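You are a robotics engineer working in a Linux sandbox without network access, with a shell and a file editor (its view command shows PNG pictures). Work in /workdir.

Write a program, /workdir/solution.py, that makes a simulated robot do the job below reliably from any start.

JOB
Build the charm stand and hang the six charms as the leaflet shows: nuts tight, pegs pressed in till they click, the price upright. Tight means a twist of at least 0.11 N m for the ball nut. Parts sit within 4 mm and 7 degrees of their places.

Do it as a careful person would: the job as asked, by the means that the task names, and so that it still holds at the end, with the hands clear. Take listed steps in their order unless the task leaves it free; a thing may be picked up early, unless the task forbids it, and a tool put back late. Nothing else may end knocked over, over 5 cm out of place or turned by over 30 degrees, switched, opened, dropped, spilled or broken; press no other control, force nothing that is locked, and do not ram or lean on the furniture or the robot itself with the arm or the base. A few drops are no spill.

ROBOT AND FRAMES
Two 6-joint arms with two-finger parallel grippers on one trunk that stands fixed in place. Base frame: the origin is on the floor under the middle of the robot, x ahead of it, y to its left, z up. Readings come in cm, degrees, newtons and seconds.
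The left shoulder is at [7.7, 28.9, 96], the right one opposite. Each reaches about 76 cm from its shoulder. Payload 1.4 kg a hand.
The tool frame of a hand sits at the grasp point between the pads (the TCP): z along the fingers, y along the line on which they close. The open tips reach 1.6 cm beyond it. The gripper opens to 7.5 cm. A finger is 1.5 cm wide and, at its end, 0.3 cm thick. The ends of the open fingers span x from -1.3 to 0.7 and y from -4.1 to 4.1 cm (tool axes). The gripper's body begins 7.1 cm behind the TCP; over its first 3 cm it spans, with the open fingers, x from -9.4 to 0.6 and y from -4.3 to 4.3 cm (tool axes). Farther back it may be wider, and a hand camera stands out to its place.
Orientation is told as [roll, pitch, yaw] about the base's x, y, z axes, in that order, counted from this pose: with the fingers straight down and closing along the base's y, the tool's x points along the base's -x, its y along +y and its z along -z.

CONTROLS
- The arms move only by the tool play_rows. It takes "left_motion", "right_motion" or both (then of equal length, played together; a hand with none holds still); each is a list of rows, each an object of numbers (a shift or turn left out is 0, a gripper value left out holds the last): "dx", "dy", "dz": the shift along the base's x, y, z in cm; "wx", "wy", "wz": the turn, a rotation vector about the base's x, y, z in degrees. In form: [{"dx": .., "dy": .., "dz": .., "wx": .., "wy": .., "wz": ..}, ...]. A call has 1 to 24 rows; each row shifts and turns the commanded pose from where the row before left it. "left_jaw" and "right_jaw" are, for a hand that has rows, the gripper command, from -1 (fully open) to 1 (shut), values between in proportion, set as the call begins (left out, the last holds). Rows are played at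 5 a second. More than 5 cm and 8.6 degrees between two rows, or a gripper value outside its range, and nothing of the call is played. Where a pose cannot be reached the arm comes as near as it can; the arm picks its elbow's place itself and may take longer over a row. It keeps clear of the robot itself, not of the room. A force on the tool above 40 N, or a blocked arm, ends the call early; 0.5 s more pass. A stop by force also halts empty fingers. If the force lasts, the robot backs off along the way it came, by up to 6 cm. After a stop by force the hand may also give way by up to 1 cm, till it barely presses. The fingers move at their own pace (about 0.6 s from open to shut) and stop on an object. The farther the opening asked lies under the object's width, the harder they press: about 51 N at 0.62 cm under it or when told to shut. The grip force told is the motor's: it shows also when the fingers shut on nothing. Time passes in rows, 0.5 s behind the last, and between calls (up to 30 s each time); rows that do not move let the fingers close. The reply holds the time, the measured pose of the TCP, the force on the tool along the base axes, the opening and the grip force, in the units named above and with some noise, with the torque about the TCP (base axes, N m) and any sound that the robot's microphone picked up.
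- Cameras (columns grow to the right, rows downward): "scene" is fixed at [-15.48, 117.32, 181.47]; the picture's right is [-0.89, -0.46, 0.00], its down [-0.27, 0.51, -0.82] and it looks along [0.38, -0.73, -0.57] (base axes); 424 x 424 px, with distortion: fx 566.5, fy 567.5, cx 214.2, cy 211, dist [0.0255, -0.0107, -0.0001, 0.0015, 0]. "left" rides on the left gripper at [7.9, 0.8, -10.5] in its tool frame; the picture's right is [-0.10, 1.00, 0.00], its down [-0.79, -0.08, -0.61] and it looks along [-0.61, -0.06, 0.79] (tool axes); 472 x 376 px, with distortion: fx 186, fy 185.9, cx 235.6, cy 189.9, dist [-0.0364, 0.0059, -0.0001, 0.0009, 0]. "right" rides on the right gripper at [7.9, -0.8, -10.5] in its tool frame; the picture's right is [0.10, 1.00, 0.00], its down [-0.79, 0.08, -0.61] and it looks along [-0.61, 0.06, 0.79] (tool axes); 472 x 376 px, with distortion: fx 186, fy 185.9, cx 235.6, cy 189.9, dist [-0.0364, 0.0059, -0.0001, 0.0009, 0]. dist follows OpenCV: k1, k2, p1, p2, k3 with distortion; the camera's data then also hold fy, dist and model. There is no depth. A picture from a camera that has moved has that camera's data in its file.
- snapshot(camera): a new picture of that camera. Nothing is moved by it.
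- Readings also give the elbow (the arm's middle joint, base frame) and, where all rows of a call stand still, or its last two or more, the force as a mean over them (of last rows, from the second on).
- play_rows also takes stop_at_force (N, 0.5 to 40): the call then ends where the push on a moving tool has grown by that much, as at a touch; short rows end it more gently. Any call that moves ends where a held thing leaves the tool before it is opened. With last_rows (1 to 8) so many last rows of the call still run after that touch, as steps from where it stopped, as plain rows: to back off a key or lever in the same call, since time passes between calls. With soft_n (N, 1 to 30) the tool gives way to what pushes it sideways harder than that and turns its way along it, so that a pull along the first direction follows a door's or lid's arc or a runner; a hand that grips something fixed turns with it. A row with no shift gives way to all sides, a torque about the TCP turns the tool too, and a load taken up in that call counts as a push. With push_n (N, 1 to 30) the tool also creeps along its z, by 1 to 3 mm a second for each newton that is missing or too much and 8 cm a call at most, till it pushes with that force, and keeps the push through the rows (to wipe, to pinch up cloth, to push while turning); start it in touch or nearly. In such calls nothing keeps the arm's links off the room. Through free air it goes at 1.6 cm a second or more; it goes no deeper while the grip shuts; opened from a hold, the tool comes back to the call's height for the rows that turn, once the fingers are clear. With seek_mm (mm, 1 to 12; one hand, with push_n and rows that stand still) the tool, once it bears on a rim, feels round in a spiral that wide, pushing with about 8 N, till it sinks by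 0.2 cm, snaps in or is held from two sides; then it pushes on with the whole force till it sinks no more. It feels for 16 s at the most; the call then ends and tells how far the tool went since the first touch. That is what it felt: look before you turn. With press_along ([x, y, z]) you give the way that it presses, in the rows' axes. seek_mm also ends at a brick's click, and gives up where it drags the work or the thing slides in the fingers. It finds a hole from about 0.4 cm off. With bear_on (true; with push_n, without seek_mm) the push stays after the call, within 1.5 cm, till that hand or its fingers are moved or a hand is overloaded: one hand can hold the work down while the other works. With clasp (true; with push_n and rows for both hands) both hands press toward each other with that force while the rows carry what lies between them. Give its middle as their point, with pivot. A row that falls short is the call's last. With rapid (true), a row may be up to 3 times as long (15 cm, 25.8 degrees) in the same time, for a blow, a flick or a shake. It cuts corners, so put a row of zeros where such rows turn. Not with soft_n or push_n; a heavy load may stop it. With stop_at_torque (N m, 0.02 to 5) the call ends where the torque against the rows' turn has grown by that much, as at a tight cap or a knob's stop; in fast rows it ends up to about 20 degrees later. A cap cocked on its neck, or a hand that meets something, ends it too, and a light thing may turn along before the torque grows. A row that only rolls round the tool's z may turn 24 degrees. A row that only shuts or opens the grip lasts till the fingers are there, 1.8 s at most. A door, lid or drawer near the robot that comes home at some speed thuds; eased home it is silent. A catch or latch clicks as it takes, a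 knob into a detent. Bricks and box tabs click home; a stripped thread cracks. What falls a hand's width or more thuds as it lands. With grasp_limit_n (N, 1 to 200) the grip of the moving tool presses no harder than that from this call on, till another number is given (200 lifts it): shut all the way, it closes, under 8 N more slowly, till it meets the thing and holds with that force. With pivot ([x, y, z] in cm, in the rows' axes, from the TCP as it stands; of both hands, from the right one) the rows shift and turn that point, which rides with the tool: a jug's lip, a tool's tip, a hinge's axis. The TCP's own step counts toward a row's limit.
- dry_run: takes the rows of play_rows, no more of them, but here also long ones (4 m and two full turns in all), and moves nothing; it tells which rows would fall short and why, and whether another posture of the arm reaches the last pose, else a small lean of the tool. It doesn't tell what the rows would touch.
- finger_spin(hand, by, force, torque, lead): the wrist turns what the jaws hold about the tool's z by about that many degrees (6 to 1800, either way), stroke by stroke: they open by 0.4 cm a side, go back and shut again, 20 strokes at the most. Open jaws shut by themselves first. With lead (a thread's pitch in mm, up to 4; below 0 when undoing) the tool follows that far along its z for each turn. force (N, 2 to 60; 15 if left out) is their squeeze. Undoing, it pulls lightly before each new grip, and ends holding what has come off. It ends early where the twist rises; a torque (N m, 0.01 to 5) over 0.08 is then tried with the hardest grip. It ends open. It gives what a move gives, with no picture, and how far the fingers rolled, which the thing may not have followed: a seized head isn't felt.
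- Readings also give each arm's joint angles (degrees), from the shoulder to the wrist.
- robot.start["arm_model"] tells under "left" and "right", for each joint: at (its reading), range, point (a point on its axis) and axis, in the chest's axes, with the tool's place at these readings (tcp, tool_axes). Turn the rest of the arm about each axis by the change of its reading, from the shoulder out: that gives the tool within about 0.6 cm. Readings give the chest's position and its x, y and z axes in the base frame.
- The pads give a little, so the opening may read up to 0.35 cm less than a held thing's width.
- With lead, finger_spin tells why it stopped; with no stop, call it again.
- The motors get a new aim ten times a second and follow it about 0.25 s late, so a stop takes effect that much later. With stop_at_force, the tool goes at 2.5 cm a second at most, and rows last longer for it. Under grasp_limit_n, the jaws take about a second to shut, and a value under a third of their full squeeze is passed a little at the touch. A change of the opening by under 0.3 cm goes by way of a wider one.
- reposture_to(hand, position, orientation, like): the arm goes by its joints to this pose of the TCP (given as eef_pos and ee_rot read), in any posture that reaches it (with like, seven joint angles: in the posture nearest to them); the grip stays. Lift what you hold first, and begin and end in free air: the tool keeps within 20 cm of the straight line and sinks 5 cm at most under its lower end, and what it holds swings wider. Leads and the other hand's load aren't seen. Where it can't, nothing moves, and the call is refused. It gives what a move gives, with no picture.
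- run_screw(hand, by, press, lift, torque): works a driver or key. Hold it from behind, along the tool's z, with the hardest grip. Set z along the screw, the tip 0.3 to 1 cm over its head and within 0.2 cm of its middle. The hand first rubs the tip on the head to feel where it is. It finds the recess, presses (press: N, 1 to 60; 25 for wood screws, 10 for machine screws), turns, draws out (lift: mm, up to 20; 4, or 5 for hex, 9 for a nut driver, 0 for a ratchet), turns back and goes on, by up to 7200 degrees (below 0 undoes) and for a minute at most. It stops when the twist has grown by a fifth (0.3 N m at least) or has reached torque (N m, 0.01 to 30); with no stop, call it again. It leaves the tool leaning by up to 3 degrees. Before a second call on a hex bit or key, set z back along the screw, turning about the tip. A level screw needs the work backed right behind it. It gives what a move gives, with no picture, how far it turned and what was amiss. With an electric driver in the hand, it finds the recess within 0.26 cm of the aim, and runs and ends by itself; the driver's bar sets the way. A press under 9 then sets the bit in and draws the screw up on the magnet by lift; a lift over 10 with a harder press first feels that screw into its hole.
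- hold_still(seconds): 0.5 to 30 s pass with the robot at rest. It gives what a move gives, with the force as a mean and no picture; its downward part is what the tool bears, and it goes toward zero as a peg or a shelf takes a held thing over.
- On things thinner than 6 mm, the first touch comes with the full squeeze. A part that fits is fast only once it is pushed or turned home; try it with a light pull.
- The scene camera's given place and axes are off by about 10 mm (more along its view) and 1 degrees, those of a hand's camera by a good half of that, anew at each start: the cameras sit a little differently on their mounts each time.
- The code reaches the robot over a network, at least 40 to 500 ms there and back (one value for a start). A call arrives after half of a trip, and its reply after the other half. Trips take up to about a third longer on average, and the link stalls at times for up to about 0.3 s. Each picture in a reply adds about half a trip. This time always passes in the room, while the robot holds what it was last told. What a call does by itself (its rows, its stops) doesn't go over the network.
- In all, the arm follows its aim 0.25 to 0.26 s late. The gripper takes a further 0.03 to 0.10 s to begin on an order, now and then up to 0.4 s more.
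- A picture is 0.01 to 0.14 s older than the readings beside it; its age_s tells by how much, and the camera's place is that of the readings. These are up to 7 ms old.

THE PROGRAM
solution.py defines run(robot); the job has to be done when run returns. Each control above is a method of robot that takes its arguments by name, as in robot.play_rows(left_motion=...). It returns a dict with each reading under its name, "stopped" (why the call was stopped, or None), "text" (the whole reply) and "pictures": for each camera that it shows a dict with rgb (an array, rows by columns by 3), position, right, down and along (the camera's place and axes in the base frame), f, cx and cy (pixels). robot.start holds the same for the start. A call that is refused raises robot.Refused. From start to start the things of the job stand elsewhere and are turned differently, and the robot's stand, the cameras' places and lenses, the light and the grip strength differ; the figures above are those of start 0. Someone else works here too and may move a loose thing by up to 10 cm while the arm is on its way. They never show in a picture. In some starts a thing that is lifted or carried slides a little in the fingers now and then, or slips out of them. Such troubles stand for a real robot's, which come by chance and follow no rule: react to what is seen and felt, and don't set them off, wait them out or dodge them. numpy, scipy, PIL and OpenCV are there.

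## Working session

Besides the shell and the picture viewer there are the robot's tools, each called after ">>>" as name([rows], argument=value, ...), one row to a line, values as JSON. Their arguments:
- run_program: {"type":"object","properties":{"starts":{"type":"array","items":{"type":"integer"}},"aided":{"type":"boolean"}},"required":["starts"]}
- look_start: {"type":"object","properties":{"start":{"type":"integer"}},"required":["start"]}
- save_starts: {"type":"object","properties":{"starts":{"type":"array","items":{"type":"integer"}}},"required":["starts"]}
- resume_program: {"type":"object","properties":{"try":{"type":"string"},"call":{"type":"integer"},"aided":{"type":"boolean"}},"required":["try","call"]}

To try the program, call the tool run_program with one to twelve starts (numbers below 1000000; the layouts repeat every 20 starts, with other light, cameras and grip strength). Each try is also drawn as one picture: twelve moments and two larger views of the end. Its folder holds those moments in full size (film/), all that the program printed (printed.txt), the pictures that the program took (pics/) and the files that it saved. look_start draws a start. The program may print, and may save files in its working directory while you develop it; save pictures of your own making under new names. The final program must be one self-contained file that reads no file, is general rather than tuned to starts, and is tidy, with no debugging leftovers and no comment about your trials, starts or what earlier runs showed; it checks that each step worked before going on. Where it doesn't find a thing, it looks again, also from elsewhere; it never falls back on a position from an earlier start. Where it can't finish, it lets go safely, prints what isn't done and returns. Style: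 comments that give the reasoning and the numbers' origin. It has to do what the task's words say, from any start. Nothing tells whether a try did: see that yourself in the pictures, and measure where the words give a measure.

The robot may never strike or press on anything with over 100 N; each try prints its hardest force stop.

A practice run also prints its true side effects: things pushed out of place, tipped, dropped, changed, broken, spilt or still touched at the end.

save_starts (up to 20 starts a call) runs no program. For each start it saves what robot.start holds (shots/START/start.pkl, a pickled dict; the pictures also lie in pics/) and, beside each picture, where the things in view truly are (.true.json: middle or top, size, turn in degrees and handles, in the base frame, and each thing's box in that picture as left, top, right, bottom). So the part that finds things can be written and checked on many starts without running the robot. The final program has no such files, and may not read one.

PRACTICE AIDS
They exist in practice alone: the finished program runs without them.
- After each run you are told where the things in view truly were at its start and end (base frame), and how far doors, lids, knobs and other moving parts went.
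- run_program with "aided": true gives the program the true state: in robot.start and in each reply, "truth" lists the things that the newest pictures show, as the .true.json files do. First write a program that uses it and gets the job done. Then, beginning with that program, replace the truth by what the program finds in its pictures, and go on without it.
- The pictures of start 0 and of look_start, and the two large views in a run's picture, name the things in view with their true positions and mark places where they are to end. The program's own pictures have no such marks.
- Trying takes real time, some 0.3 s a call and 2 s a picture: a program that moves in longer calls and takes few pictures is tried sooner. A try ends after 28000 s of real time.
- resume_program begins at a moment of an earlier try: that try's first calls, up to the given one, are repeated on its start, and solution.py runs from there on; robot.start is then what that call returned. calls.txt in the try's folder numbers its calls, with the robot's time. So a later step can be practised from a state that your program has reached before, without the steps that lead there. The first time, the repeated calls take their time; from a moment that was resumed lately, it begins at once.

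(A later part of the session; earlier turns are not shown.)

>>> run_program(starts=[20,27,29,34,21,22,23,26,28,31,33,37], aided=true)

```text
start 20: the program ran to its end; ended at 1625 s after 776 calls; force stops 0; side effects: cs price is still touched; picture: runs/033_start20/film.png
truly, at the start (base frame, cm): stand plinth middle [65.1, -6.6, 74.9], turned -89.0 degrees; stand post middle [66.0, 23.4, 83.5], turned -89.0 degrees; stand post middle [66.1, 16.4, 83.5], turned -89.0 degrees; peg rail middle [41.6, 6.8, 75.2], turned -91.0 degrees; star charm middle [58.1, -34.5, 77.8], turned -95.0 degrees; flower charm middle [49.7, -28.1, 77.9], turned -95.0 degrees; cloud charm middle [67.1, -35.3, 77.5], turned -95.0 degrees; butterfly charm middle [58.6, -29.0, 77.8], turned -95.0 degrees; tree charm middle [49.2, -33.7, 77.8], turned -95.0 degrees; house charm middle [67.6, -29.8, 77.8], turned -95.0 degrees; header sign middle [57.6, 19.7, 77.9], turned -89.0 degrees; price board middle [49.6, 19.5, 77.7], turned -89.0 degrees; ball nut middle [39.8, 27.7, 75.2], turned 30.0 degrees; ball nut middle [54.6, 29.6, 75.2], turned 90.0 degrees; charm peg middle [49.6, 3.5, 75.8], turned -97.0 degrees; charm peg middle [49.1, -0.5, 75.8], turned -97.0 degrees
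truly, at the end (base frame, cm): stand plinth middle [64.3, -5.4, 74.9], turned -96.0 degrees; stand post middle [68.0, 8.5, 82.9], turned -98.0 degrees; stand post middle [65.0, -19.7, 82.9], turned 81.0 degrees; peg rail middle [66.6, -5.7, 89.5], turned -96.0 degrees; star charm middle [58.1, -34.5, 77.8], turned -95.0 degrees; flower charm middle [49.7, -28.1, 77.9], turned -95.0 degrees; cloud charm middle [67.1, -35.3, 77.5], turned -95.0 degrees; butterfly charm middle [58.6, -29.0, 77.8], turned -95.0 degrees; tree charm middle [49.2, -33.7, 77.8], turned -95.0 degrees; house charm middle [67.6, -29.8, 77.8], turned -95.0 degrees; header sign middle [57.5, 19.7, 77.9], turned -89.0 degrees; price board middle [27.5, 35.3, 102.4], turned -115.0 degrees; ball nut middle [65.0, -19.7, 91.8], turned -32.0 degrees; ball nut middle [68.0, 8.5, 91.8], turned 31.0 degrees; charm peg middle [49.6, 3.5, 75.8], turned -97.0 degrees; charm peg middle [49.1, -0.5, 75.8], turned -97.0 degrees
/workdir/runs/033_start20 651

start 27: the program ran to its end; ended at 2432 s after 1299 calls; force stops 1, the hardest at 40 N; side effects: cs peg1 is still touched; picture: runs/033_start27/film.png
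truly, at the start (base frame, cm): stand plinth middle [59.4, -3.0, 74.9], turned -99.0 degrees; stand post middle [61.7, 28.0, 83.5], turned -82.0 degrees; stand post middle [62.7, 21.1, 83.5], turned -82.0 degrees; peg rail middle [35.7, -9.3, 75.2], turned -83.0 degrees; star charm middle [51.5, -38.6, 77.8], turned -110.0 degrees; flower charm middle [44.9, -30.3, 77.9], turned -110.0 degrees; cloud charm middle [59.9, -41.6, 77.5], turned -110.0 degrees; butterfly charm middle [53.3, -33.3, 77.8], turned -110.0 degrees; tree charm middle [43.0, -35.6, 77.8], turned -110.0 degrees; house charm middle [61.8, -36.3, 77.8], turned -110.0 degrees; header sign middle [53.8, 23.4, 77.9], turned -82.0 degrees; price board middle [45.9, 22.2, 77.7], turned -82.0 degrees; ball nut middle [39.2, 22.3, 75.2], turned 5.0 degrees; ball nut middle [36.6, 31.7, 75.2], turned 99.0 degrees; charm peg middle [43.7, 3.9, 75.8], turned -86.0 degrees; charm peg middle [44.0, -0.2, 75.8], turned -86.0 degrees
truly, at the end (base frame, cm): stand plinth middle [58.3, -1.2, 74.9], turned -97.0 degrees; stand post middle [61.9, 12.6, 82.9], turned -99.0 degrees; stand post middle [58.4, -15.5, 82.9], turned -98.0 degrees; peg rail middle [60.0, -1.5, 89.5], turned -97.0 degrees; star charm middle [51.5, -38.6, 77.8], turned -110.0 degrees; flower charm middle [44.9, -30.1, 77.9], turned -109.0 degrees; butterfly charm middle [53.3, -33.3, 77.8], turned -110.0 degrees; tree charm middle [43.0, -35.6, 77.8], turned -110.0 degrees; house charm middle [61.8, -36.3, 77.8], turned -110.0 degrees; header sign middle [53.8, 23.4, 77.9], turned -82.0 degrees; price board middle [54.9, -0.8, 77.1], turned -97.0 degrees; ball nut middle [58.1, -15.5, 91.9], turned -50.0 degrees; ball nut middle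 [61.6, 12.6, 91.9], turned -17.0 degrees; charm peg middle [58.7, 10.3, 89.4], turned -97.0 degrees; charm peg middle [58.2, 5.9, 89.7], turned -99.0 degrees; charm peg middle [51.3, -1.5, 74.6], turned 177.0 degrees
/workdir/runs/033_start27 594

start 29: the program ran to its end; ended at 1756 s after 1034 calls; force stops 0; side effects: cs peg5 is still touched; picture: runs/033_start29/film.png
truly, at the start (base frame, cm): stand plinth middle [61.2, 3.1, 74.9], turned -91.0 degrees; stand post middle [59.8, 33.7, 83.5], turned -90.0 degrees; stand post middle [59.8, 26.7, 83.5], turned -90.0 degrees; peg rail middle [36.8, -4.2, 75.2], turned -91.0 degrees; star charm middle [52.3, -30.3, 77.8], turned -90.0 degrees; flower charm middle [43.2, -24.8, 77.9], turned -90.0 degrees; cloud charm middle [61.3, -30.2, 77.5], turned -90.0 degrees; butterfly charm middle [52.2, -24.7, 77.8], turned -90.0 degrees; tree charm middle [43.3, -30.4, 77.8], turned -90.0 degrees; house charm middle [61.2, -24.6, 77.8], turned -90.0 degrees; header sign middle [51.3, 30.2, 77.9], turned -90.0 degrees; price board middle [43.3, 30.2, 77.7], turned -90.0 degrees; ball nut middle [51.1, 17.3, 75.2], turned 106.0 degrees; ball nut middle [33.4, 35.7, 75.2], turned -54.0 degrees; charm peg middle [44.8, 3.6, 75.8], turned -72.0 degrees; charm peg middle [46.1, -0.3, 75.8], turned -72.0 degrees
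truly, at the end (base frame, cm): stand plinth middle [61.9, -4.1, 76.0], turned -103.0 degrees; stand post middle [69.6, 8.2, 84.7], turned -105.0 degrees; stand post middle [62.9, -19.3, 83.2], turned -106.0 degrees; peg rail middle [68.0, -6.4, 90.3], turned -104.0 degrees; star charm middle [52.3, -30.3, 77.8], turned -90.0 degrees; flower charm middle [43.2, -24.8, 77.9], turned -90.0 degrees; cloud charm middle [61.3, -30.2, 77.5], turned -90.0 degrees; butterfly charm middle [52.2, -24.7, 77.8], turned -90.0 degrees; tree charm middle [43.3, -30.4, 77.8], turned -90.0 degrees; house charm middle [61.2, -24.6, 77.8], turned -90.0 degrees; header sign middle [47.1, 31.0, 77.9], turned -104.0 degrees; price board middle [59.3, -3.5, 78.8], turned -103.0 degrees; ball nut middle [65.2, -20.4, 91.8], turned 52.0 degrees; ball nut middle [72.0, 7.1, 93.3], turned 179.0 degrees; charm peg middle [44.8, 3.6, 75.8], turned -72.0 degrees; charm peg middle [46.1, -0.3, 75.8], turned -72.0 degrees
/workdir/runs/033_start29 612

start 34: the program ran to its end; ended at 1372 s after 796 calls; force stops 0; side effects: cs rest tipped; cs peg5 on the floor; picture: runs/033_start34/film.png
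truly, at the start (base frame, cm): stand plinth middle [55.5, -4.7, 74.9], turned -89.0 degrees; stand post middle [55.6, 26.2, 83.5], turned -91.0 degrees; stand post middle [55.4, 19.2, 83.5], turned -91.0 degrees; peg rail middle [31.1, -0.7, 75.2], turned -94.0 degrees; star charm middle [47.6, -38.8, 77.8], turned -84.0 degrees; flower charm middle [38.1, -34.1, 77.9], turned -84.0 degrees; cloud charm middle [56.6, -37.9, 77.5], turned -84.0 degrees; butterfly charm middle [47.1, -33.2, 77.8], turned -84.0 degrees; tree charm middle [38.7, -39.7, 77.8], turned -84.0 degrees; house charm middle [56.0, -32.4, 77.8], turned -84.0 degrees; header sign middle [47.0, 22.9, 77.9], turned -91.0 degrees; price board middle [39.0, 23.0, 77.7], turned -91.0 degrees; ball nut middle [66.6, 21.8, 75.2], turned 55.0 degrees; ball nut middle [29.5, 24.9, 75.2], turned 180.0 degrees; charm peg middle [38.4, -1.9, 75.8], turned -73.0 degrees; charm peg middle [39.5, -5.8, 75.8], turned -73.0 degrees
truly, at the end (base frame, cm): stand plinth middle [55.1, -4.1, 74.9], turned -90.0 degrees; stand post middle [57.2, 10.1, 82.9], turned -90.0 degrees; stand post middle [57.3, -18.3, 82.9], turned -90.0 degrees; peg rail middle [57.3, -4.1, 89.5], turned -90.0 degrees; star charm middle [54.7, 7.8, 78.9], turned -86.0 degrees; flower charm middle [54.6, 2.8, 79.0], turned -91.0 degrees; cloud charm middle [54.7, -1.9, 87.4], turned -89.0 degrees; butterfly charm middle [54.6, -6.4, 87.1], turned -91.0 degrees; tree charm middle [54.5, -10.9, 87.0], turned -89.0 degrees; house charm middle [54.7, -15.6, 87.0], turned -92.0 degrees; header sign middle [57.3, -4.1, 92.2], turned -90.0 degrees; price board middle [51.9, -4.2, 77.1], turned -90.0 degrees; ball nut middle [32.0, 13.3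, 75.2], turned 131.0 degrees; ball nut middle [29.5, 24.9, 75.2], turned 180.0 degrees; charm peg middle [54.6, -15.6, 89.4], turned -91.0 degrees; charm peg middle [54.6, -11.0, 89.5], turned -97.0 degrees
/workdir/runs/033_start34 555

start 21: the program ran to its end; ended at 1425 s after 786 calls; force stops 0; side effects: cs rest tipped; picture: runs/033_start21/film.png
truly, at the start (base frame, cm): stand plinth middle [54.8, -4.0, 74.9], turned -90.0 degrees; stand post middle [54.0, 25.0, 83.5], turned -90.0 degrees; stand post middle [54.0, 18.0, 83.5], turned -90.0 degrees; peg rail middle [30.9, -2.3, 75.2], turned -97.0 degrees; star charm middle [47.5, -32.9, 77.8], turned -79.0 degrees; flower charm middle [37.7, -29.1, 77.9], turned -79.0 degrees; cloud charm middle [56.4, -31.2, 77.5], turned -79.0 degrees; butterfly charm middle [46.5, -27.4, 77.8], turned -79.0 degrees; tree charm middle [38.7, -34.6, 77.8], turned -79.0 degrees; house charm middle [55.3, -25.7, 77.8], turned -79.0 degrees; header sign middle [45.5, 21.6, 77.9], turned -90.0 degrees; price board middle [37.5, 21.6, 77.7], turned -90.0 degrees; ball nut middle [42.4, 10.9, 75.2], turned -108.0 degrees; ball nut middle [43.7, 5.7, 75.2], turned -177.0 degrees; charm peg middle [39.4, 2.0, 75.8], turned -91.0 degrees; charm peg middle [39.3, -2.1, 75.8], turned -91.0 degrees
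truly, at the end (base frame, cm): stand plinth middle [54.5, -3.9, 74.9], turned -89.0 degrees; stand post middle [56.5, 10.3, 82.9], turned -89.0 degrees; stand post middle [56.8, -18.1, 82.9], turned -89.0 degrees; peg rail middle [56.7, -4.0, 89.5], turned -89.0 degrees; star charm middle [54.3, 7.9, 78.9], turned -79.0 degrees; flower charm middle [54.1, 2.9, 79.0], turned -90.0 degrees; cloud charm middle [54.2, -1.5, 78.6], turned -92.0 degrees; butterfly charm middle [53.8, -6.2, 87.1], turned -64.0 degrees; tree charm middle [54.0, -10.9, 87.1], turned -97.0 degrees; house charm middle [55.5, -25.7, 77.8], turned -79.0 degrees; header sign middle [56.7, -4.0, 92.2], turned -89.0 degrees; price board middle [51.3, -3.9, 77.1], turned -89.0 degrees; ball nut middle [42.4, 10.9, 75.2], turned -108.0 degrees; ball nut middle [43.7, 5.8, 75.2], turned -177.0 degrees; charm peg middle [54.1, -15.5, 89.5], turned -90.0 degrees; charm peg middle [54.1, -10.9, 89.5], turned -90.0 degrees
/workdir/runs/033_start21 548

start 22: the program ran to its end; ended at 1047 s after 730 calls; force stops 0; side effects: cs peg2 is still touched; picture: runs/033_start22/film.png
truly, at the start (base frame, cm): stand plinth middle [59.2, -4.7, 74.9], turned -90.0 degrees; stand post middle [66.0, 27.4, 83.5], turned -90.0 degrees; stand post middle [66.0, 20.4, 83.5], turned -90.0 degrees; peg rail middle [37.0, -8.1, 75.2], turned -89.0 degrees; star charm middle [56.8, -34.4, 77.8], turned -90.0 degrees; flower charm middle [47.8, -28.8, 77.9], turned -90.0 degrees; cloud charm middle [65.8, -34.4, 77.5], turned -90.0 degrees; butterfly charm middle [56.8, -28.8, 77.8], turned -90.0 degrees; tree charm middle [47.8, -34.4, 77.8], turned -90.0 degrees; house charm middle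 [65.8, -28.8, 77.8], turned -90.0 degrees; header sign middle [57.5, 24.0, 77.9], turned -90.0 degrees; price board middle [49.5, 24.0, 77.7], turned -90.0 degrees; ball nut middle [39.2, 21.5, 75.2], turned -31.0 degrees; ball nut middle [39.4, 12.0, 75.2], turned -87.0 degrees; charm peg middle [48.5, 6.8, 75.8], turned -92.0 degrees; charm peg middle [48.3, 2.7, 75.8], turned -92.0 degrees
truly, at the end (base frame, cm): stand plinth middle [58.1, -4.4, 74.9], turned -90.0 degrees; stand post middle [59.8, 10.1, 82.9], turned -90.0 degrees; stand post middle [60.0, -18.3, 82.9], turned 90.0 degrees; peg rail middle [59.5, -3.7, 89.6], turned -90.0 degrees; star charm middle [56.8, -34.4, 77.8], turned -90.0 degrees; flower charm middle [47.8, -28.8, 77.9], turned -90.0 degrees; cloud charm middle [65.8, -34.4, 77.5], turned -90.0 degrees; butterfly charm middle [56.8, -28.8, 77.8], turned -90.0 degrees; tree charm middle [47.8, -34.4, 77.8], turned -90.0 degrees; house charm middle [65.8, -28.8, 77.8], turned -90.0 degrees; header sign middle [57.5, 24.0, 77.9], turned -90.0 degrees; price board middle [54.7, -4.4, 77.1], turned -89.0 degrees; ball nut middle [39.2, 21.5, 75.2], turned -31.0 degrees; ball nut middle [39.4, 12.0, 75.2], turned -87.0 degrees; charm peg middle [56.9, -15.3, 89.5], turned -92.0 degrees; charm peg middle [56.9, -10.7, 89.5], turned -101.0 degrees
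/workdir/runs/033_start22 592

start 23: the program ran to its end; ended at 1569 s after 1036 calls; force stops 1, the hardest at 44 N; side effects: cs rail on the floor; cs peg0 on the floor; cs peg1 on the floor; cs peg2 on the floor; cs peg3 on the floor; cs peg4 on the floor; picture: runs/033_start23/film.png
truly, at the start (base frame, cm): stand plinth middle [63.4, 1.4, 74.9], turned -81.0 degrees; stand post middle [66.6, 33.5, 83.5], turned -83.0 degrees; stand post middle [67.4, 26.5, 83.5], turned -83.0 degrees; peg rail middle [40.7, -12.8, 75.2], turned -90.0 degrees; star charm middle [58.3, -32.2, 77.8], turned -67.0 degrees; flower charm middle [47.8, -30.7, 77.9], turned -67.0 degrees; cloud charm middle [66.5, -28.7, 77.5], turned -67.0 degrees; butterfly charm middle [56.1, -27.1, 77.8], turned -67.0 degrees; tree charm middle [50.0, -35.8, 77.8], turned -67.0 degrees; house charm middle [64.3, -23.5, 77.8], turned -67.0 degrees; header sign middle [58.5, 29.0, 77.9], turned -83.0 degrees; price board middle [50.6, 28.0, 77.7], turned -83.0 degrees; ball nut middle [47.9, 16.5, 75.2], turned -100.0 degrees; ball nut middle [41.5, 27.2, 75.2], turned -30.0 degrees; charm peg middle [47.6, 4.8, 75.8], turned -88.0 degrees; charm peg middle [47.7, 0.7, 75.8], turned -88.0 degrees
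truly, at the end (base frame, cm): stand plinth middle [64.6, 13.5, 74.9], turned 89.0 degrees; stand post middle [62.3, -0.7, 82.9], turned 89.0 degrees; stand post middle [62.6, 27.7, 82.9], turned -91.0 degrees; peg rail middle [22.2, -19.7, 1.5], turned 36.0 degrees; star charm middle [71.7, 23.2, 74.4], turned -163.0 degrees; flower charm middle [74.3, 11.9, 75.6], turned -62.0 degrees; cloud charm middle [69.9, 7.0, 76.8], turned 90.0 degrees; butterfly charm middle [60.4, -0.9, 78.9], turned -108.0 degrees; tree charm middle [48.4, -42.2, 77.8], turned -87.0 degrees; house charm middle [66.0, -8.6, 77.1], turned -79.0 degrees; header sign middle [73.5, 7.1, 75.8], turned -85.0 degrees; price board middle [68.0, 13.4, 77.1], turned 89.0 degrees; ball nut middle [46.0, 32.6, 75.2], turned -78.0 degrees; ball nut middle [40.5, 31.8, 75.2], turned -24.0 degrees; charm peg middle [26.5, -13.8, 3.0], turned 46.0 degrees; charm peg middle [30.2, -11.1, 3.0], turned 17.0 degrees
/workdir/runs/033_start23 634

start 26: the program ran to its end; ended at 1483 s after 1087 calls; force stops 0; side effects: cs peg4 is still touched; picture: runs/033_start26/film.png
truly, at the start (base frame, cm): stand plinth middle [56.2, -5.6, 74.9], turned -88.0 degrees; stand post middle [59.6, 22.6, 83.5], turned -111.0 degrees; stand post middle [57.0, 16.1, 83.5], turned -111.0 degrees; peg rail middle [29.0, -12.1, 75.2], turned -91.0 degrees; star charm middle [50.8, -37.8, 77.8], turned -61.0 degrees; flower charm middle [40.2, -37.2, 77.9], turned -61.0 degrees; cloud charm middle [58.7, -33.5, 77.5], turned -61.0 degrees; butterfly charm middle [48.1, -32.9, 77.8], turned -61.0 degrees; tree charm middle [42.8, -42.1, 77.8], turned -61.0 degrees; house charm middle [56.0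, -28.6, 77.8], turned -61.0 degrees; header sign middle [50.4, 22.4, 77.9], turned -111.0 degrees; price board middle [42.9, 25.4, 77.7], turned -111.0 degrees; ball nut middle [35.2, 30.9, 75.2], turned -146.0 degrees; ball nut middle [46.0, 7.5, 75.2], turned -130.0 degrees; charm peg middle [39.6, 4.3, 75.8], turned -95.0 degrees; charm peg middle [39.3, 0.2, 75.8], turned -95.0 degrees
truly, at the end (base frame, cm): stand plinth middle [56.7, -5.6, 74.9], turned -90.0 degrees; stand post middle [59.0, 8.6, 82.9], turned -90.0 degrees; stand post middle [58.8, -19.8, 82.9], turned 90.0 degrees; peg rail middle [58.9, -5.6, 89.5], turned -90.0 degrees; star charm middle [50.8, -37.8, 77.8], turned -61.0 degrees; flower charm middle [40.2, -37.2, 77.9], turned -61.0 degrees; cloud charm middle [58.7, -33.5, 77.5], turned -61.0 degrees; butterfly charm middle [48.1, -32.9, 77.8], turned -61.0 degrees; tree charm middle [42.8, -42.1, 77.8], turned -61.0 degrees; house charm middle [56.0, -28.6, 77.8], turned -61.0 degrees; header sign middle [50.3, 22.4, 77.9], turned -112.0 degrees; price board middle [53.3, -5.7, 77.1], turned -90.0 degrees; ball nut middle [35.2, 30.9, 75.2], turned -146.0 degrees; ball nut middle [46.0, 7.5, 75.2], turned -130.0 degrees; charm peg middle [56.1, -17.1, 89.5], turned -91.0 degrees; charm peg middle [56.1, -12.5, 89.5], turned -91.0 degrees
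/workdir/runs/033_start26 562

start 28: the program ran to its end; ended at 492 s after 327 calls; force stops 0; side effects: cs peg2 is still touched; picture: runs/033_start28/film.png
truly, at the start (base frame, cm): stand plinth middle [56.8, -0.8, 74.9], turned -101.0 degrees; stand post middle [59.1, 32.0, 83.5], turned -79.0 degrees; stand post middle [60.5, 25.2, 83.5], turned -79.0 degrees; peg rail middle [34.1, -2.6, 75.2], turned -82.0 degrees; star charm middle [52.5, -29.7, 77.8], turned -79.0 degrees; flower charm middle [42.6, -26.0, 77.9], turned -79.0 degrees; cloud charm middle [61.3, -28.0, 77.5], turned -79.0 degrees; butterfly charm middle [51.4, -24.2, 77.8], turned -79.0 degrees; tree charm middle [43.7, -31.5, 77.8], turned -79.0 degrees; house charm middle [60.3, -22.5, 77.8], turned -79.0 degrees; header sign middle [51.4, 26.9, 77.9], turned -79.0 degrees; price board middle [43.6, 25.4, 77.7], turned -79.0 degrees; ball nut middle [31.4, 21.6, 75.2], turned -143.0 degrees; ball nut middle [36.7, 18.1, 75.2], turned -161.0 degrees; charm peg middle [43.2, 12.1, 75.8], turned -92.0 degrees; charm peg middle [43.0, 8.0, 75.8], turned -92.0 degrees
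truly, at the end (base frame, cm): stand plinth middle [55.8, -0.8, 74.9], turned -103.0 degrees; stand post middle [60.7, 12.3, 82.9], turned -103.0 degrees; stand post middle [54.3, -15.4, 82.9], turned -103.0 degrees; peg rail middle [57.0, -1.8, 89.6], turned -103.0 degrees; star charm middle [52.5, -29.7, 77.8], turned -79.0 degrees; flower charm middle [42.6, -26.0, 77.9], turned -79.0 degrees; cloud charm middle [61.3, -28.0, 77.5], turned -79.0 degrees; butterfly charm middle [51.4, -24.2, 77.8], turned -79.0 degrees; tree charm middle [43.7, -31.5, 77.8], turned -79.0 degrees; house charm middle [60.3, -22.5, 77.8], turned -79.0 degrees; header sign middle [51.4, 26.9, 77.9], turned -79.0 degrees; price board middle [52.5, -0.1, 77.1], turned -102.0 degrees; ball nut middle [31.4, 21.6, 75.2], turned -143.0 degrees; ball nut middle [36.7, 18.1, 75.2], turned -161.0 degrees; charm peg middle [43.4, 12.5, 75.8], turned -93.0 degrees; charm peg middle [43.2, 8.3, 75.8], turned -93.0 degrees
/workdir/runs/033_start28 568

start 31: the program ran to its end; ended at 719 s after 601 calls; force stops 0; side effects: cs post1 is still touched; picture: runs/033_start31/film.png
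truly, at the start (base frame, cm): stand plinth middle [62.8, -3.5, 74.9], turned -85.0 degrees; stand post middle [75.2, 29.7, 83.5], turned -91.0 degrees; stand post middle [75.1, 22.7, 83.5], turned -91.0 degrees; peg rail middle [38.1, -12.5, 75.2], turned -88.0 degrees; star charm middle [57.8, -32.3, 77.8], turned -97.0 degrees; flower charm middle [49.5, -25.7, 77.9], turned -97.0 degrees; cloud charm middle [66.7, -33.4, 77.5], turned -97.0 degrees; butterfly charm middle [58.5, -26.8, 77.8], turned -97.0 degrees; tree charm middle [48.9, -31.2, 77.8], turned -97.0 degrees; house charm middle [67.4, -27.8, 77.8], turned -97.0 degrees; header sign middle [66.7, 26.3, 77.9], turned -91.0 degrees; price board middle [58.7, 26.5, 77.7], turned -91.0 degrees; ball nut middle [45.3, 25.1, 75.2], turned -63.0 degrees; ball nut middle [36.7, 14.9, 75.2], turned 125.0 degrees; charm peg middle [51.8, 14.1, 75.8], turned -101.0 degrees; charm peg middle [51.0, 10.1, 75.8], turned -101.0 degrees
truly, at the end (base frame, cm): stand plinth middle [63.2, -3.5, 74.9], turned -84.0 degrees; stand post middle [64.7, 13.8, 82.7], turned -85.0 degrees; stand post middle [27.3, -34.7, 104.6], turned 115.0 degrees; peg rail middle [38.1, -12.5, 75.2], turned -88.0 degrees; star charm middle [57.8, -32.3, 77.8], turned -97.0 degrees; flower charm middle [49.5, -25.7, 77.9], turned -97.0 degrees; cloud charm middle [66.7, -33.4, 77.5], turned -97.0 degrees; butterfly charm middle [58.5, -26.8, 77.8], turned -97.0 degrees; tree charm middle [48.9, -31.2, 77.8], turned -97.0 degrees; house charm middle [67.4, -27.8, 77.8], turned -97.0 degrees; header sign middle [66.6, 26.3, 77.9], turned -91.0 degrees; price board middle [58.4, 26.5, 77.7], turned -91.0 degrees; ball nut middle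 [45.3, 25.1, 75.2], turned -63.0 degrees; ball nut middle [36.7, 14.9, 75.2], turned 125.0 degrees; charm peg middle [51.8, 14.1, 75.8], turned -101.0 degrees; charm peg middle [51.0, 10.1, 75.8], turned -101.0 degrees
/workdir/runs/033_start31 628

start 33: the program ran to its end; ended at 348 s after 342 calls; force stops 0; side effects: cs rail is still touched; picture: runs/033_start33/film.png
truly, at the start (base frame, cm): stand plinth middle [55.7, -10.5, 74.9], turned -96.0 degrees; stand post middle [59.6, 23.7, 83.5], turned -94.0 degrees; stand post middle [59.1, 16.8, 83.5], turned -94.0 degrees; peg rail middle [31.2, -0.7, 75.2], turned -93.0 degrees; star charm middle [47.8, -43.4, 77.8], turned -111.0 degrees; flower charm middle [41.4, -35.0, 77.9], turned -111.0 degrees; cloud charm middle [56.2, -46.7, 77.5], turned -111.0 degrees; butterfly charm middle [49.8, -38.2, 77.8], turned -111.0 degrees; tree charm middle [39.4, -40.2, 77.8], turned -111.0 degrees; house charm middle [58.2, -41.5, 77.8], turned -111.0 degrees; header sign middle [50.9, 20.8, 77.9], turned -94.0 degrees; price board middle [42.9, 21.3, 77.7], turned -94.0 degrees; ball nut middle [37.6, 7.1, 75.2], turned 139.0 degrees; ball nut middle [34.4, 23.1, 75.2], turned -131.0 degrees; charm peg middle [39.3, 0.6, 75.8], turned -76.0 degrees; charm peg middle [40.3, -3.4, 75.8], turned -76.0 degrees
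truly, at the end (base frame, cm): stand plinth middle [55.6, -10.4, 74.9], turned -96.0 degrees; stand post middle [59.3, 3.4, 82.9], turned -96.0 degrees; stand post middle [56.2, -24.8, 82.9], turned -98.0 degrees; peg rail middle [32.5, -32.2, 102.4], turned -154.0 degrees; star charm middle [47.8, -43.4, 77.8], turned -111.0 degrees; flower charm middle [41.4, -35.0, 77.9], turned -111.0 degrees; cloud charm middle [56.2, -46.7, 77.5], turned -111.0 degrees; butterfly charm middle [49.8, -38.2, 77.8], turned -111.0 degrees; tree charm middle [39.4, -40.2, 77.8], turned -111.0 degrees; house charm middle [58.2, -41.5, 77.8], turned -111.0 degrees; header sign middle [50.8, 20.8, 77.9], turned -94.0 degrees; price board middle [42.8, 21.3, 77.7], turned -94.0 degrees; ball nut middle [37.6, 7.1, 75.2], turned 139.0 degrees; ball nut middle [34.4, 23.1, 75.2], turned -131.0 degrees; charm peg middle [39.3, 0.6, 75.8], turned -76.0 degrees; charm peg middle [40.3, -3.4, 75.8], turned -76.0 degrees
/workdir/runs/033_start33 557

start 37: the program ran to its end; ended at 678 s after 685 calls; force stops 0; side effects: cs rail is still touched; picture: runs/033_start37/film.png
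truly, at the start (base frame, cm): stand plinth middle [53.9, -9.0, 74.9], turned -81.0 degrees; stand post middle [63.4, 23.8, 83.5], turned -89.0 degrees; stand post middle [63.5, 16.8, 83.5], turned -89.0 degrees; peg rail middle [31.7, -13.2, 75.2], turned -96.0 degrees; star charm middle [43.2, -40.6, 77.8], turned -90.0 degrees; flower charm middle [34.2, -35.0, 77.9], turned -90.0 degrees; cloud charm middle [52.2, -40.7, 77.5], turned -90.0 degrees; butterfly charm middle [43.2, -35.1, 77.8], turned -90.0 degrees; tree charm middle [34.2, -40.6, 77.8], turned -90.0 degrees; house charm middle [52.2, -35.1, 77.8], turned -90.0 degrees; header sign middle [55.0, 20.1, 77.9], turned -89.0 degrees; price board middle [47.0, 20.0, 77.7], turned -89.0 degrees; ball nut middle [31.1, 6.6, 75.2], turned -65.0 degrees; ball nut middle [31.3, 16.3, 75.2], turned 52.0 degrees; charm peg middle [41.9, -1.2, 75.8], turned -95.0 degrees; charm peg middle [41.5, -5.3, 75.8], turned -95.0 degrees
truly, at the end (base frame, cm): stand plinth middle [53.7, -9.0, 74.9], turned -81.0 degrees; stand post middle [53.7, 5.4, 82.9], turned -82.0 degrees; stand post middle [58.0, -22.7, 82.9], turned 99.0 degrees; peg rail middle [27.3, 35.4, 103.4], turned -23.0 degrees; star charm middle [43.2, -40.6, 77.8], turned -90.0 degrees; flower charm middle [34.2, -35.0, 77.9], turned -90.0 degrees; cloud charm middle [52.2, -40.7, 77.5], turned -90.0 degrees; butterfly charm middle [43.2, -35.1, 77.8], turned -90.0 degrees; tree charm middle [34.2, -40.6, 77.8], turned -90.0 degrees; house charm middle [52.2, -35.1, 77.8], turned -90.0 degrees; header sign middle [54.9, 20.1, 77.9], turned -89.0 degrees; price board middle [46.9, 20.0, 77.7], turned -89.0 degrees; ball nut middle [31.1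, 6.6, 75.2], turned -65.0 degrees; ball nut middle [31.3, 16.3, 75.2], turned 52.0 degrees; charm peg middle [41.9, -1.2, 75.8], turned -95.0 degrees; charm peg middle [41.5, -5.3, 75.8], turned -95.0 degrees
/workdir/runs/033_start37 539
```

```bash
cd /workdir && rm -rf runs/033*/pics; du -sh runs/033* | tail -3; for s in 20 21 22 23 26 27; do echo "=== $s"; grep -E "DONE|FAILED|GAVE UP|CRASH" runs/033_start$s/log.txt | sed -E 's/Traceback.*//; s/ s cpu / /' | cut -c1-110 | awk '{printf "%s ; ", $0} END {print ""}' | sed 's/DONE stand within reach [0-9]* [0-9]*//g; s/DONE //g'; done
```

```text
109M	runs/033_start33
270M	runs/033_start34
206M	runs/033_start37
=== 20
[39|63] left post 122 9 ; [39|63]  ; [88|150] right post 248 15 ; [140|239] rail 223 21 ; [140|239] FAILED start_nut ('nut 0',) no free way ^^ ; [180|315] nut 0 started 140 40 ; [324|733] nut 0 tight 781 44 ; [327|744] FAILED start_nut ('nut 1',) it has been moved ev/built.py", line 2008, in fetch ; [375|816] nut 1 started 88 50 ; [565|1344] nut 1 tight 882 58 ; [734|1550] FAILED install ('price',) it doesn't go in  ; [757|1596] FAILED install ('price',) the fingers missed it pt ; [767|1614] FAILED install ('price',) no way to hold it  ; [773|1619] FAILED install ('price',) no way to hold it  ; [773|1619] GAVE UP price Failed('no way to hold it') ; 
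=== 21
[44|72] left post 176 9 ; [44|72]  ; [74|128] right post 118 13 ; [87|165] FAILED bridge ('rail',) the arm falls short : way}, openings={hand: opening} if opening else None) ; [139|270] rail 398 23 ; [217|388] price 205 32 ; [217|388]  ; [257|456] peg 1 78 36 ; [257|456]  ; [295|521] peg 2 129 41 ; [295|521]  ; [355|622] peg 3 233 48 ; [355|622]  ; [362|643] FAILED press_peg () the fingers missed it .py", line 2378, in press_peg ; [379|679] FAILED press_peg () the fingers missed it .py", line 2378, in press_peg ; [394|712] FAILED press_peg () the fingers missed it .py", line 2378, in press_peg ; [411|746] FAILED press_peg () the fingers missed it .py", line 2378, in press_peg ; [411|746] GAVE UP peg 4 Failed('the fingers missed it') ; [411|746]  ; [417|758] FAILED press_peg () the fingers missed it .py", line 2378, in press_peg ; [433|792] FAILED press_peg () the fingers missed it .py", line 2378, in press_peg ; [449|825] FAILED press_peg () the fingers missed it .py", line 2378, in press_peg ; [465|858] FAILED press_peg () the fingers missed it .py", line 2378, in press_peg ; [465|858] GAVE UP peg 5 Failed('the fingers missed it') ; [465|858]  ; [471|870] FAILED press_peg () the fingers missed it .py", line 2378, in press_peg ; [487|903] FAILED press_peg () the fingers missed it .py", line 2378, in press_peg ; [503|936] FAILED press_peg () the fingers missed it .py", line 2378, in press_peg ; [519|969] FAILED press_peg () the fingers missed it .py", line 2378, in press_peg ; [519|969] GAVE UP peg 6 Failed('the fingers missed it') ; [552|1030] star 69 113 ; [583|1085] flower 59 120 ; [613|1138] cloud 55 127 ; [642|1188] butterfly 56 134 ; [670|1235] tree 48 140 ; [670|1235] FAILED hang ('house',) no way to hold it ck (most recent call last): ; [680|1253] FAILED hang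 ('house',) no way to hold it ck (most recent call last): ; [688|1261] FAILED hang ('house',) no way to hold it ck (most recent call last): ; [696|1271] FAILED hang ('house',) no way to hold it ck (most recent call last): ; [696|1271] GAVE UP house Failed('no way to hold it') ; [781|1410] header 228 156 ; 
=== 22
[38|61] left post 113 9 ; [38|61]  ; [79|139] right post 239 15 ; [164|267] rail 323 24 ; [201|328] price 97 30 ; [201|328]  ; [534|756] peg 1 736 55 ; [534|756]  ; [676|948] peg 2 287 67 ; [676|948]  ; [707|1003] FAILED press_peg () out of reach  in press_peg ; [715|1015] FAILED press_peg () no free way "/workdir/dev/built.py", line 2415, in press_peg ; [721|1023] FAILED press_peg () no free way "/workdir/dev/built.py", line 2415, in press_peg ; [727|1034] FAILED press_peg () no free way "/workdir/dev/built.py", line 2415, in press_peg ; [727|1034] GAVE UP peg 3 NoWay('no free way') ; 
=== 23
[45|57] left post 125 9 ; [45|57]  ; [83|118] right post 193 15 ; [134|198] rail 226 21 ; [292|364] price 308 32 ; [292|364]  ; [327|414] peg 1 55 37 ; [327|414]  ; [362|462] peg 2 107 41 ; [362|462]  ; [398|514] peg 3 120 46 ; [398|514]  ; [435|567] peg 4 111 50 ; [435|567]  ; [478|627] peg 5 89 55 ; [478|627]  ; [502|664] FAILED press_peg () out of reach lt.py", line 2401, in probe ; [525|702] FAILED press_peg () out of reach lt.py", line 2401, in probe ; [555|747] FAILED press_peg () out of reach 408, in probe ; [593|801] peg 6 316 73 ; [596|814] FAILED hang ('star',) stopped in row 19 (right hand): the arm was blocked (hand on something outside ; [618|850] FAILED hang ('star',) stopped in row 21 (right hand): the held thing left the tool; the commanded po ; [626|859] GAVE UP star KeyError('star') ; [657|904] flower 56 89 ; [667|924] FAILED hang ('cloud',) the fingers missed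 it s) ; [688|954] FAILED hang ('cloud',) the fingers missed it s) ; [723|1008] FAILED hang ('cloud',) the fingers missed it eturn step(*args) ; [787|1127] cloud 397 117 ; [798|1158] FAILED hang ('butterfly',) the fingers missed it s) ; [839|1225] FAILED hang ('butterfly',) the ring isn't round the peg  ; [875|1282] butterfly 447 145 ; [885|1304] FAILED hang ('tree',) the fingers missed it s) ; [900|1326] FAILED hang ('tree',) stopped in row 5 (right hand): the arm was blocked; the commanded pose is now ; [913|1343] FAILED hang ('tree',) stopped in row 7 (right hand): the arm was blocked; the commanded pose is now ; [924|1358] FAILED hang ('tree',) stopped in row 8 (right hand): the arm was blocked; the commanded pose is now ; [924|1358] GAVE UP tree Failed('stopped in row 8 (right hand): the arm was blocked; the commanded pose is now  ; [957|1404] house 90 172 ; [960|1419] FAILED crown (Seat(base='rail', local=array([[1. , 0. , 0. , 0. ], ; [978|1456] FAILED crown (Seat(base='rail', local=array([[1. , 0. , 0. , 0. ], ; [1031|1555] header 252 194 ; 
=== 26
[90|117] left post 304 12 ; [90|117]  ; [128|189] right post 180 18 ; [232|327] rail 279 30 ; [241|346] FAILED install ('price',) no way to hold it  ; [251|360] FAILED install ('price',) no way to hold it  ; [268|390] FAILED install ('price',) the fingers missed it pt ; [297|434] price 137 39 ; [297|434]  ; [332|487] peg 1 105 44 ; [332|487]  ; [369|543] peg 2 108 49 ; [369|543]  ; [707|947] FAILED press_peg () it doesn't go in  ; [940|1232] peg 3 1205 91 ; [940|1232]  ; [980|1294] peg 4 98 96 ; [980|1294]  ; [1011|1347] FAILED press_peg () out of reach 408, in probe ; [1041|1396] FAILED press_peg () out of reach 408, in probe ; [1061|1432] FAILED press_peg () out of reach lt.py", line 2401, in probe ; [1081|1470] FAILED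 press_peg () out of reach lt.py", line 2401, in probe ; [1081|1470] GAVE UP peg 5 NoWay('out of reach') ; 
=== 27
[35|60] left post 143 8 ; [35|60]  ; [89|146] FAILED install ('post 1',) stopped in row 6 (left hand): the force on the tool passed its limit at 40 ; [137|220] right post 459 18 ; [278|440] rail 362 28 ; [321|505] nut 0 started 103 33 ; [469|949] nut 0 tight 749 37 ; [514|1017] nut 1 started 73 41 ; [688|1499] nut 1 tight 845 48 ; [916|1798] FAILED install ('price',) it doesn't go in  ; [945|1847] price 366 67 ; [945|1847]  ; [953|1866] FAILED press_peg () the fingers missed it .py", line 2378, in press_peg ; [1001|1950] FAILED press_peg () out of reach 408, in probe ; [1100|2095] peg 1 353 85 ; [1100|2095]  ; [1228|2296] FAILED press_peg () it doesn't click  ; [1249|2337] FAILED press_peg () out of reach lt.py", line 2401, in probe ; [1289|2412] FAILED press_peg () out of reach  in press_peg ; [1296|2416] FAILED press_peg () no free way ^^ ; [1296|2416] GAVE UP peg 2 NoWay('no free way') ; 
```

```bash
cd /workdir && for s in 28 29 31 33 34 37; do echo "=== $s"; grep -E "DONE|FAILED|GAVE UP|CRASH" runs/033_start$s/log.txt | sed -E 's/Traceback.*//; s/ s cpu / /' | cut -c1-110 | awk '{printf "%s ; ", $0} END {print ""}' | sed 's/DONE stand within reach [0-9]* [0-9]*//g; s/DONE //g'; done
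```

```text
=== 28
[49|61] left post 161 8 ; [49|61]  ; [79|105] right post 90 13 ; [127|185] rail 279 19 ; [159|233] price 117 25 ; [159|233]  ; [195|287] peg 1 116 30 ; [195|287]  ; [233|344] peg 2 105 36 ; [233|344]  ; [274|405] peg 3 91 41 ; [274|405]  ; [304|454] FAILED press_peg () out of reach  in press_peg ; [312|464] FAILED press_peg () no free way "/workdir/dev/built.py", line 2415, in press_peg ; [318|472] FAILED press_peg () no free way "/workdir/dev/built.py", line 2415, in press_peg ; [324|483] FAILED press_peg () no free way "/workdir/dev/built.py", line 2415, in press_peg ; [324|483] GAVE UP peg 4 NoWay('no free way') ; 
=== 29
[45|60] left post 140 8 ; [45|60]  ; [95|121] right post 161 14 ; [258|297] FAILED bridge ('rail',) it doesn't go in  ; [365|413] rail 686 35 ; [426|485] nut 0 started 147 39 ; [565|892] nut 0 tight 691 44 ; [574|910] FAILED start_nut ('nut 1',) the fingers missed it le "/workdir/dev/built.py", line 2232, in start_nu ; [644|991] nut 1 started 109 51 ; [828|1473] nut 1 tight 898 58 ; [886|1546] price 84 65 ; [886|1546]  ; [978|1658] FAILED press_peg () out of reach lt.py", line 2401, in probe ; [1016|1721] FAILED press_peg () it doesn't click  ; [1025|1732] FAILED press_peg () no free way "/workdir/dev/built.py", line 2415, in press_peg ; [1031|1743] FAILED press_peg () no free way "/workdir/dev/built.py", line 2415, in press_peg ; [1031|1743] GAVE UP peg 1 NoWay('no free way') ; 
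=== 31
[139|162] left post 437 19 ; [139|162]  ; [143|171] FAILED install ('post 1',) it has been moved ev/built.py", line 2008, in fetch ; [306|374] FAILED install ('post 1',) it doesn't go in  ; [435|516] FAILED install ('post 1',) it doesn't go in  ; [596|707] FAILED install ('post 1',) it doesn't go in  ; [596|707] GAVE UP right post Failed("it doesn't go in") ; 
=== 33
[35|50] left post 76 9 ; [35|50]  ; [176|183] FAILED install ('post 1',) it doesn't go in  ; [306|306] right post 673 30 ; [316|326] FAILED bridge ('rail',) out of reach  ; [325|335] FAILED bridge ('rail',) out of reach  ; [332|339] FAILED bridge ('rail',) out of reach  ; [339|345] FAILED bridge ('rail',) out of reach  ; [339|345] GAVE UP rail NoWay('out of reach') ; 
=== 34
[51|91] left post 91 10 ; [51|91]  ; [87|153] right post 195 15 ; [184|303] rail 363 25 ; [188|319] FAILED start_nut ('nut 0',) the arm falls short : way}, openings={hand: opening} if opening else Non ; [200|343] FAILED start_nut ('nut 0',) the arm falls short : way}, openings={hand: opening} if opening else Non ; [212|368] FAILED start_nut ('nut 0',) the arm falls short : way}, openings={hand: opening} if opening else Non ; [224|393] FAILED start_nut ('nut 0',) the arm falls short : way}, openings={hand: opening} if opening else Non ; [224|393] GAVE UP nut 0 started Failed('the arm falls short') ; [224|393] FAILED tighten ('nut 0',) out of reach  ; [234|408] FAILED tighten ('nut 0',) out of reach  ; [242|415] FAILED tighten ('nut 0',) out of reach  ; [250|424] FAILED tighten ('nut 0',) out of reach  ; [250|424] GAVE UP nut 0 tight Failed('out of reach') ; [260|451] FAILED start_nut ('nut 1',) the arm falls short : way}, openings={hand: opening} if opening else Non ; [282|494] FAILED start_nut ('nut 1',) the arm falls short : way},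 openings={hand: opening} if opening else Non ; [294|516] FAILED start_nut ('nut 1',) the arm falls short : way}, openings={hand: opening} if opening else Non ; [306|538] FAILED start_nut ('nut 1',) the arm falls short : way}, openings={hand: opening} if opening else Non ; [306|538] GAVE UP nut 1 started Failed('the arm falls short') ; [306|538] FAILED tighten ('nut 1',) out of reach  ; [316|552] FAILED tighten ('nut 1',) out of reach  ; [324|559] FAILED tighten ('nut 1',) out of reach  ; [332|568] FAILED tighten ('nut 1',) out of reach  ; [332|568] GAVE UP nut 1 tight Failed('out of reach') ; [360|615] price 85 52 ; [360|615]  ; [396|676] peg 1 107 57 ; [396|676]  ; [434|741] peg 2 89 62 ; [434|741]  ; [469|804] peg 3 82 67 ; [469|804]  ; [508|874] peg 4 114 73 ; [508|874]  ; [516|896] FAILED press_peg () the fingers missed it .py", line 2378, in press_peg ; [525|909] FAILED press_peg () out of reach  ; [532|916] FAILED press_peg () out of reach  ; [539|925] FAILED press_peg () out of reach  ; [539|925] GAVE UP peg 5 NoWay('out of reach') ; [539|925]  ; [539|925] FAILED press_peg () out of reach  ; [546|936] FAILED press_peg () out of reach  ; [553|945] FAILED press_peg () out of reach  ; [562|966] FAILED press_peg () it has been moved ev/built.py", line 2008, in fetch ; [562|966] GAVE UP peg 6 Failed('it has been moved') ; [594|1020] star 67 106 ; [625|1074] flower 58 113 ; [656|1128] cloud 56 121 ; [686|1179] butterfly 58 128 ; [716|1229] tree 55 133 ; [748|1279] house 55 139 ; [788|1358] header 91 146 ; 
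=== 37
[40|53] left post 83 9 ; [40|53]  ; [103|129] right post 270 16 ; [256|284] FAILED bridge ('rail',) it doesn't go in  ; [399|412] FAILED bridge ('rail',) it doesn't go in  ; [538|539] FAILED bridge ('rail',) it doesn't go in  ; [679|666] FAILED bridge ('rail',) it doesn't go in  ; [679|666] GAVE UP rail Failed("it doesn't go in") ; 
```

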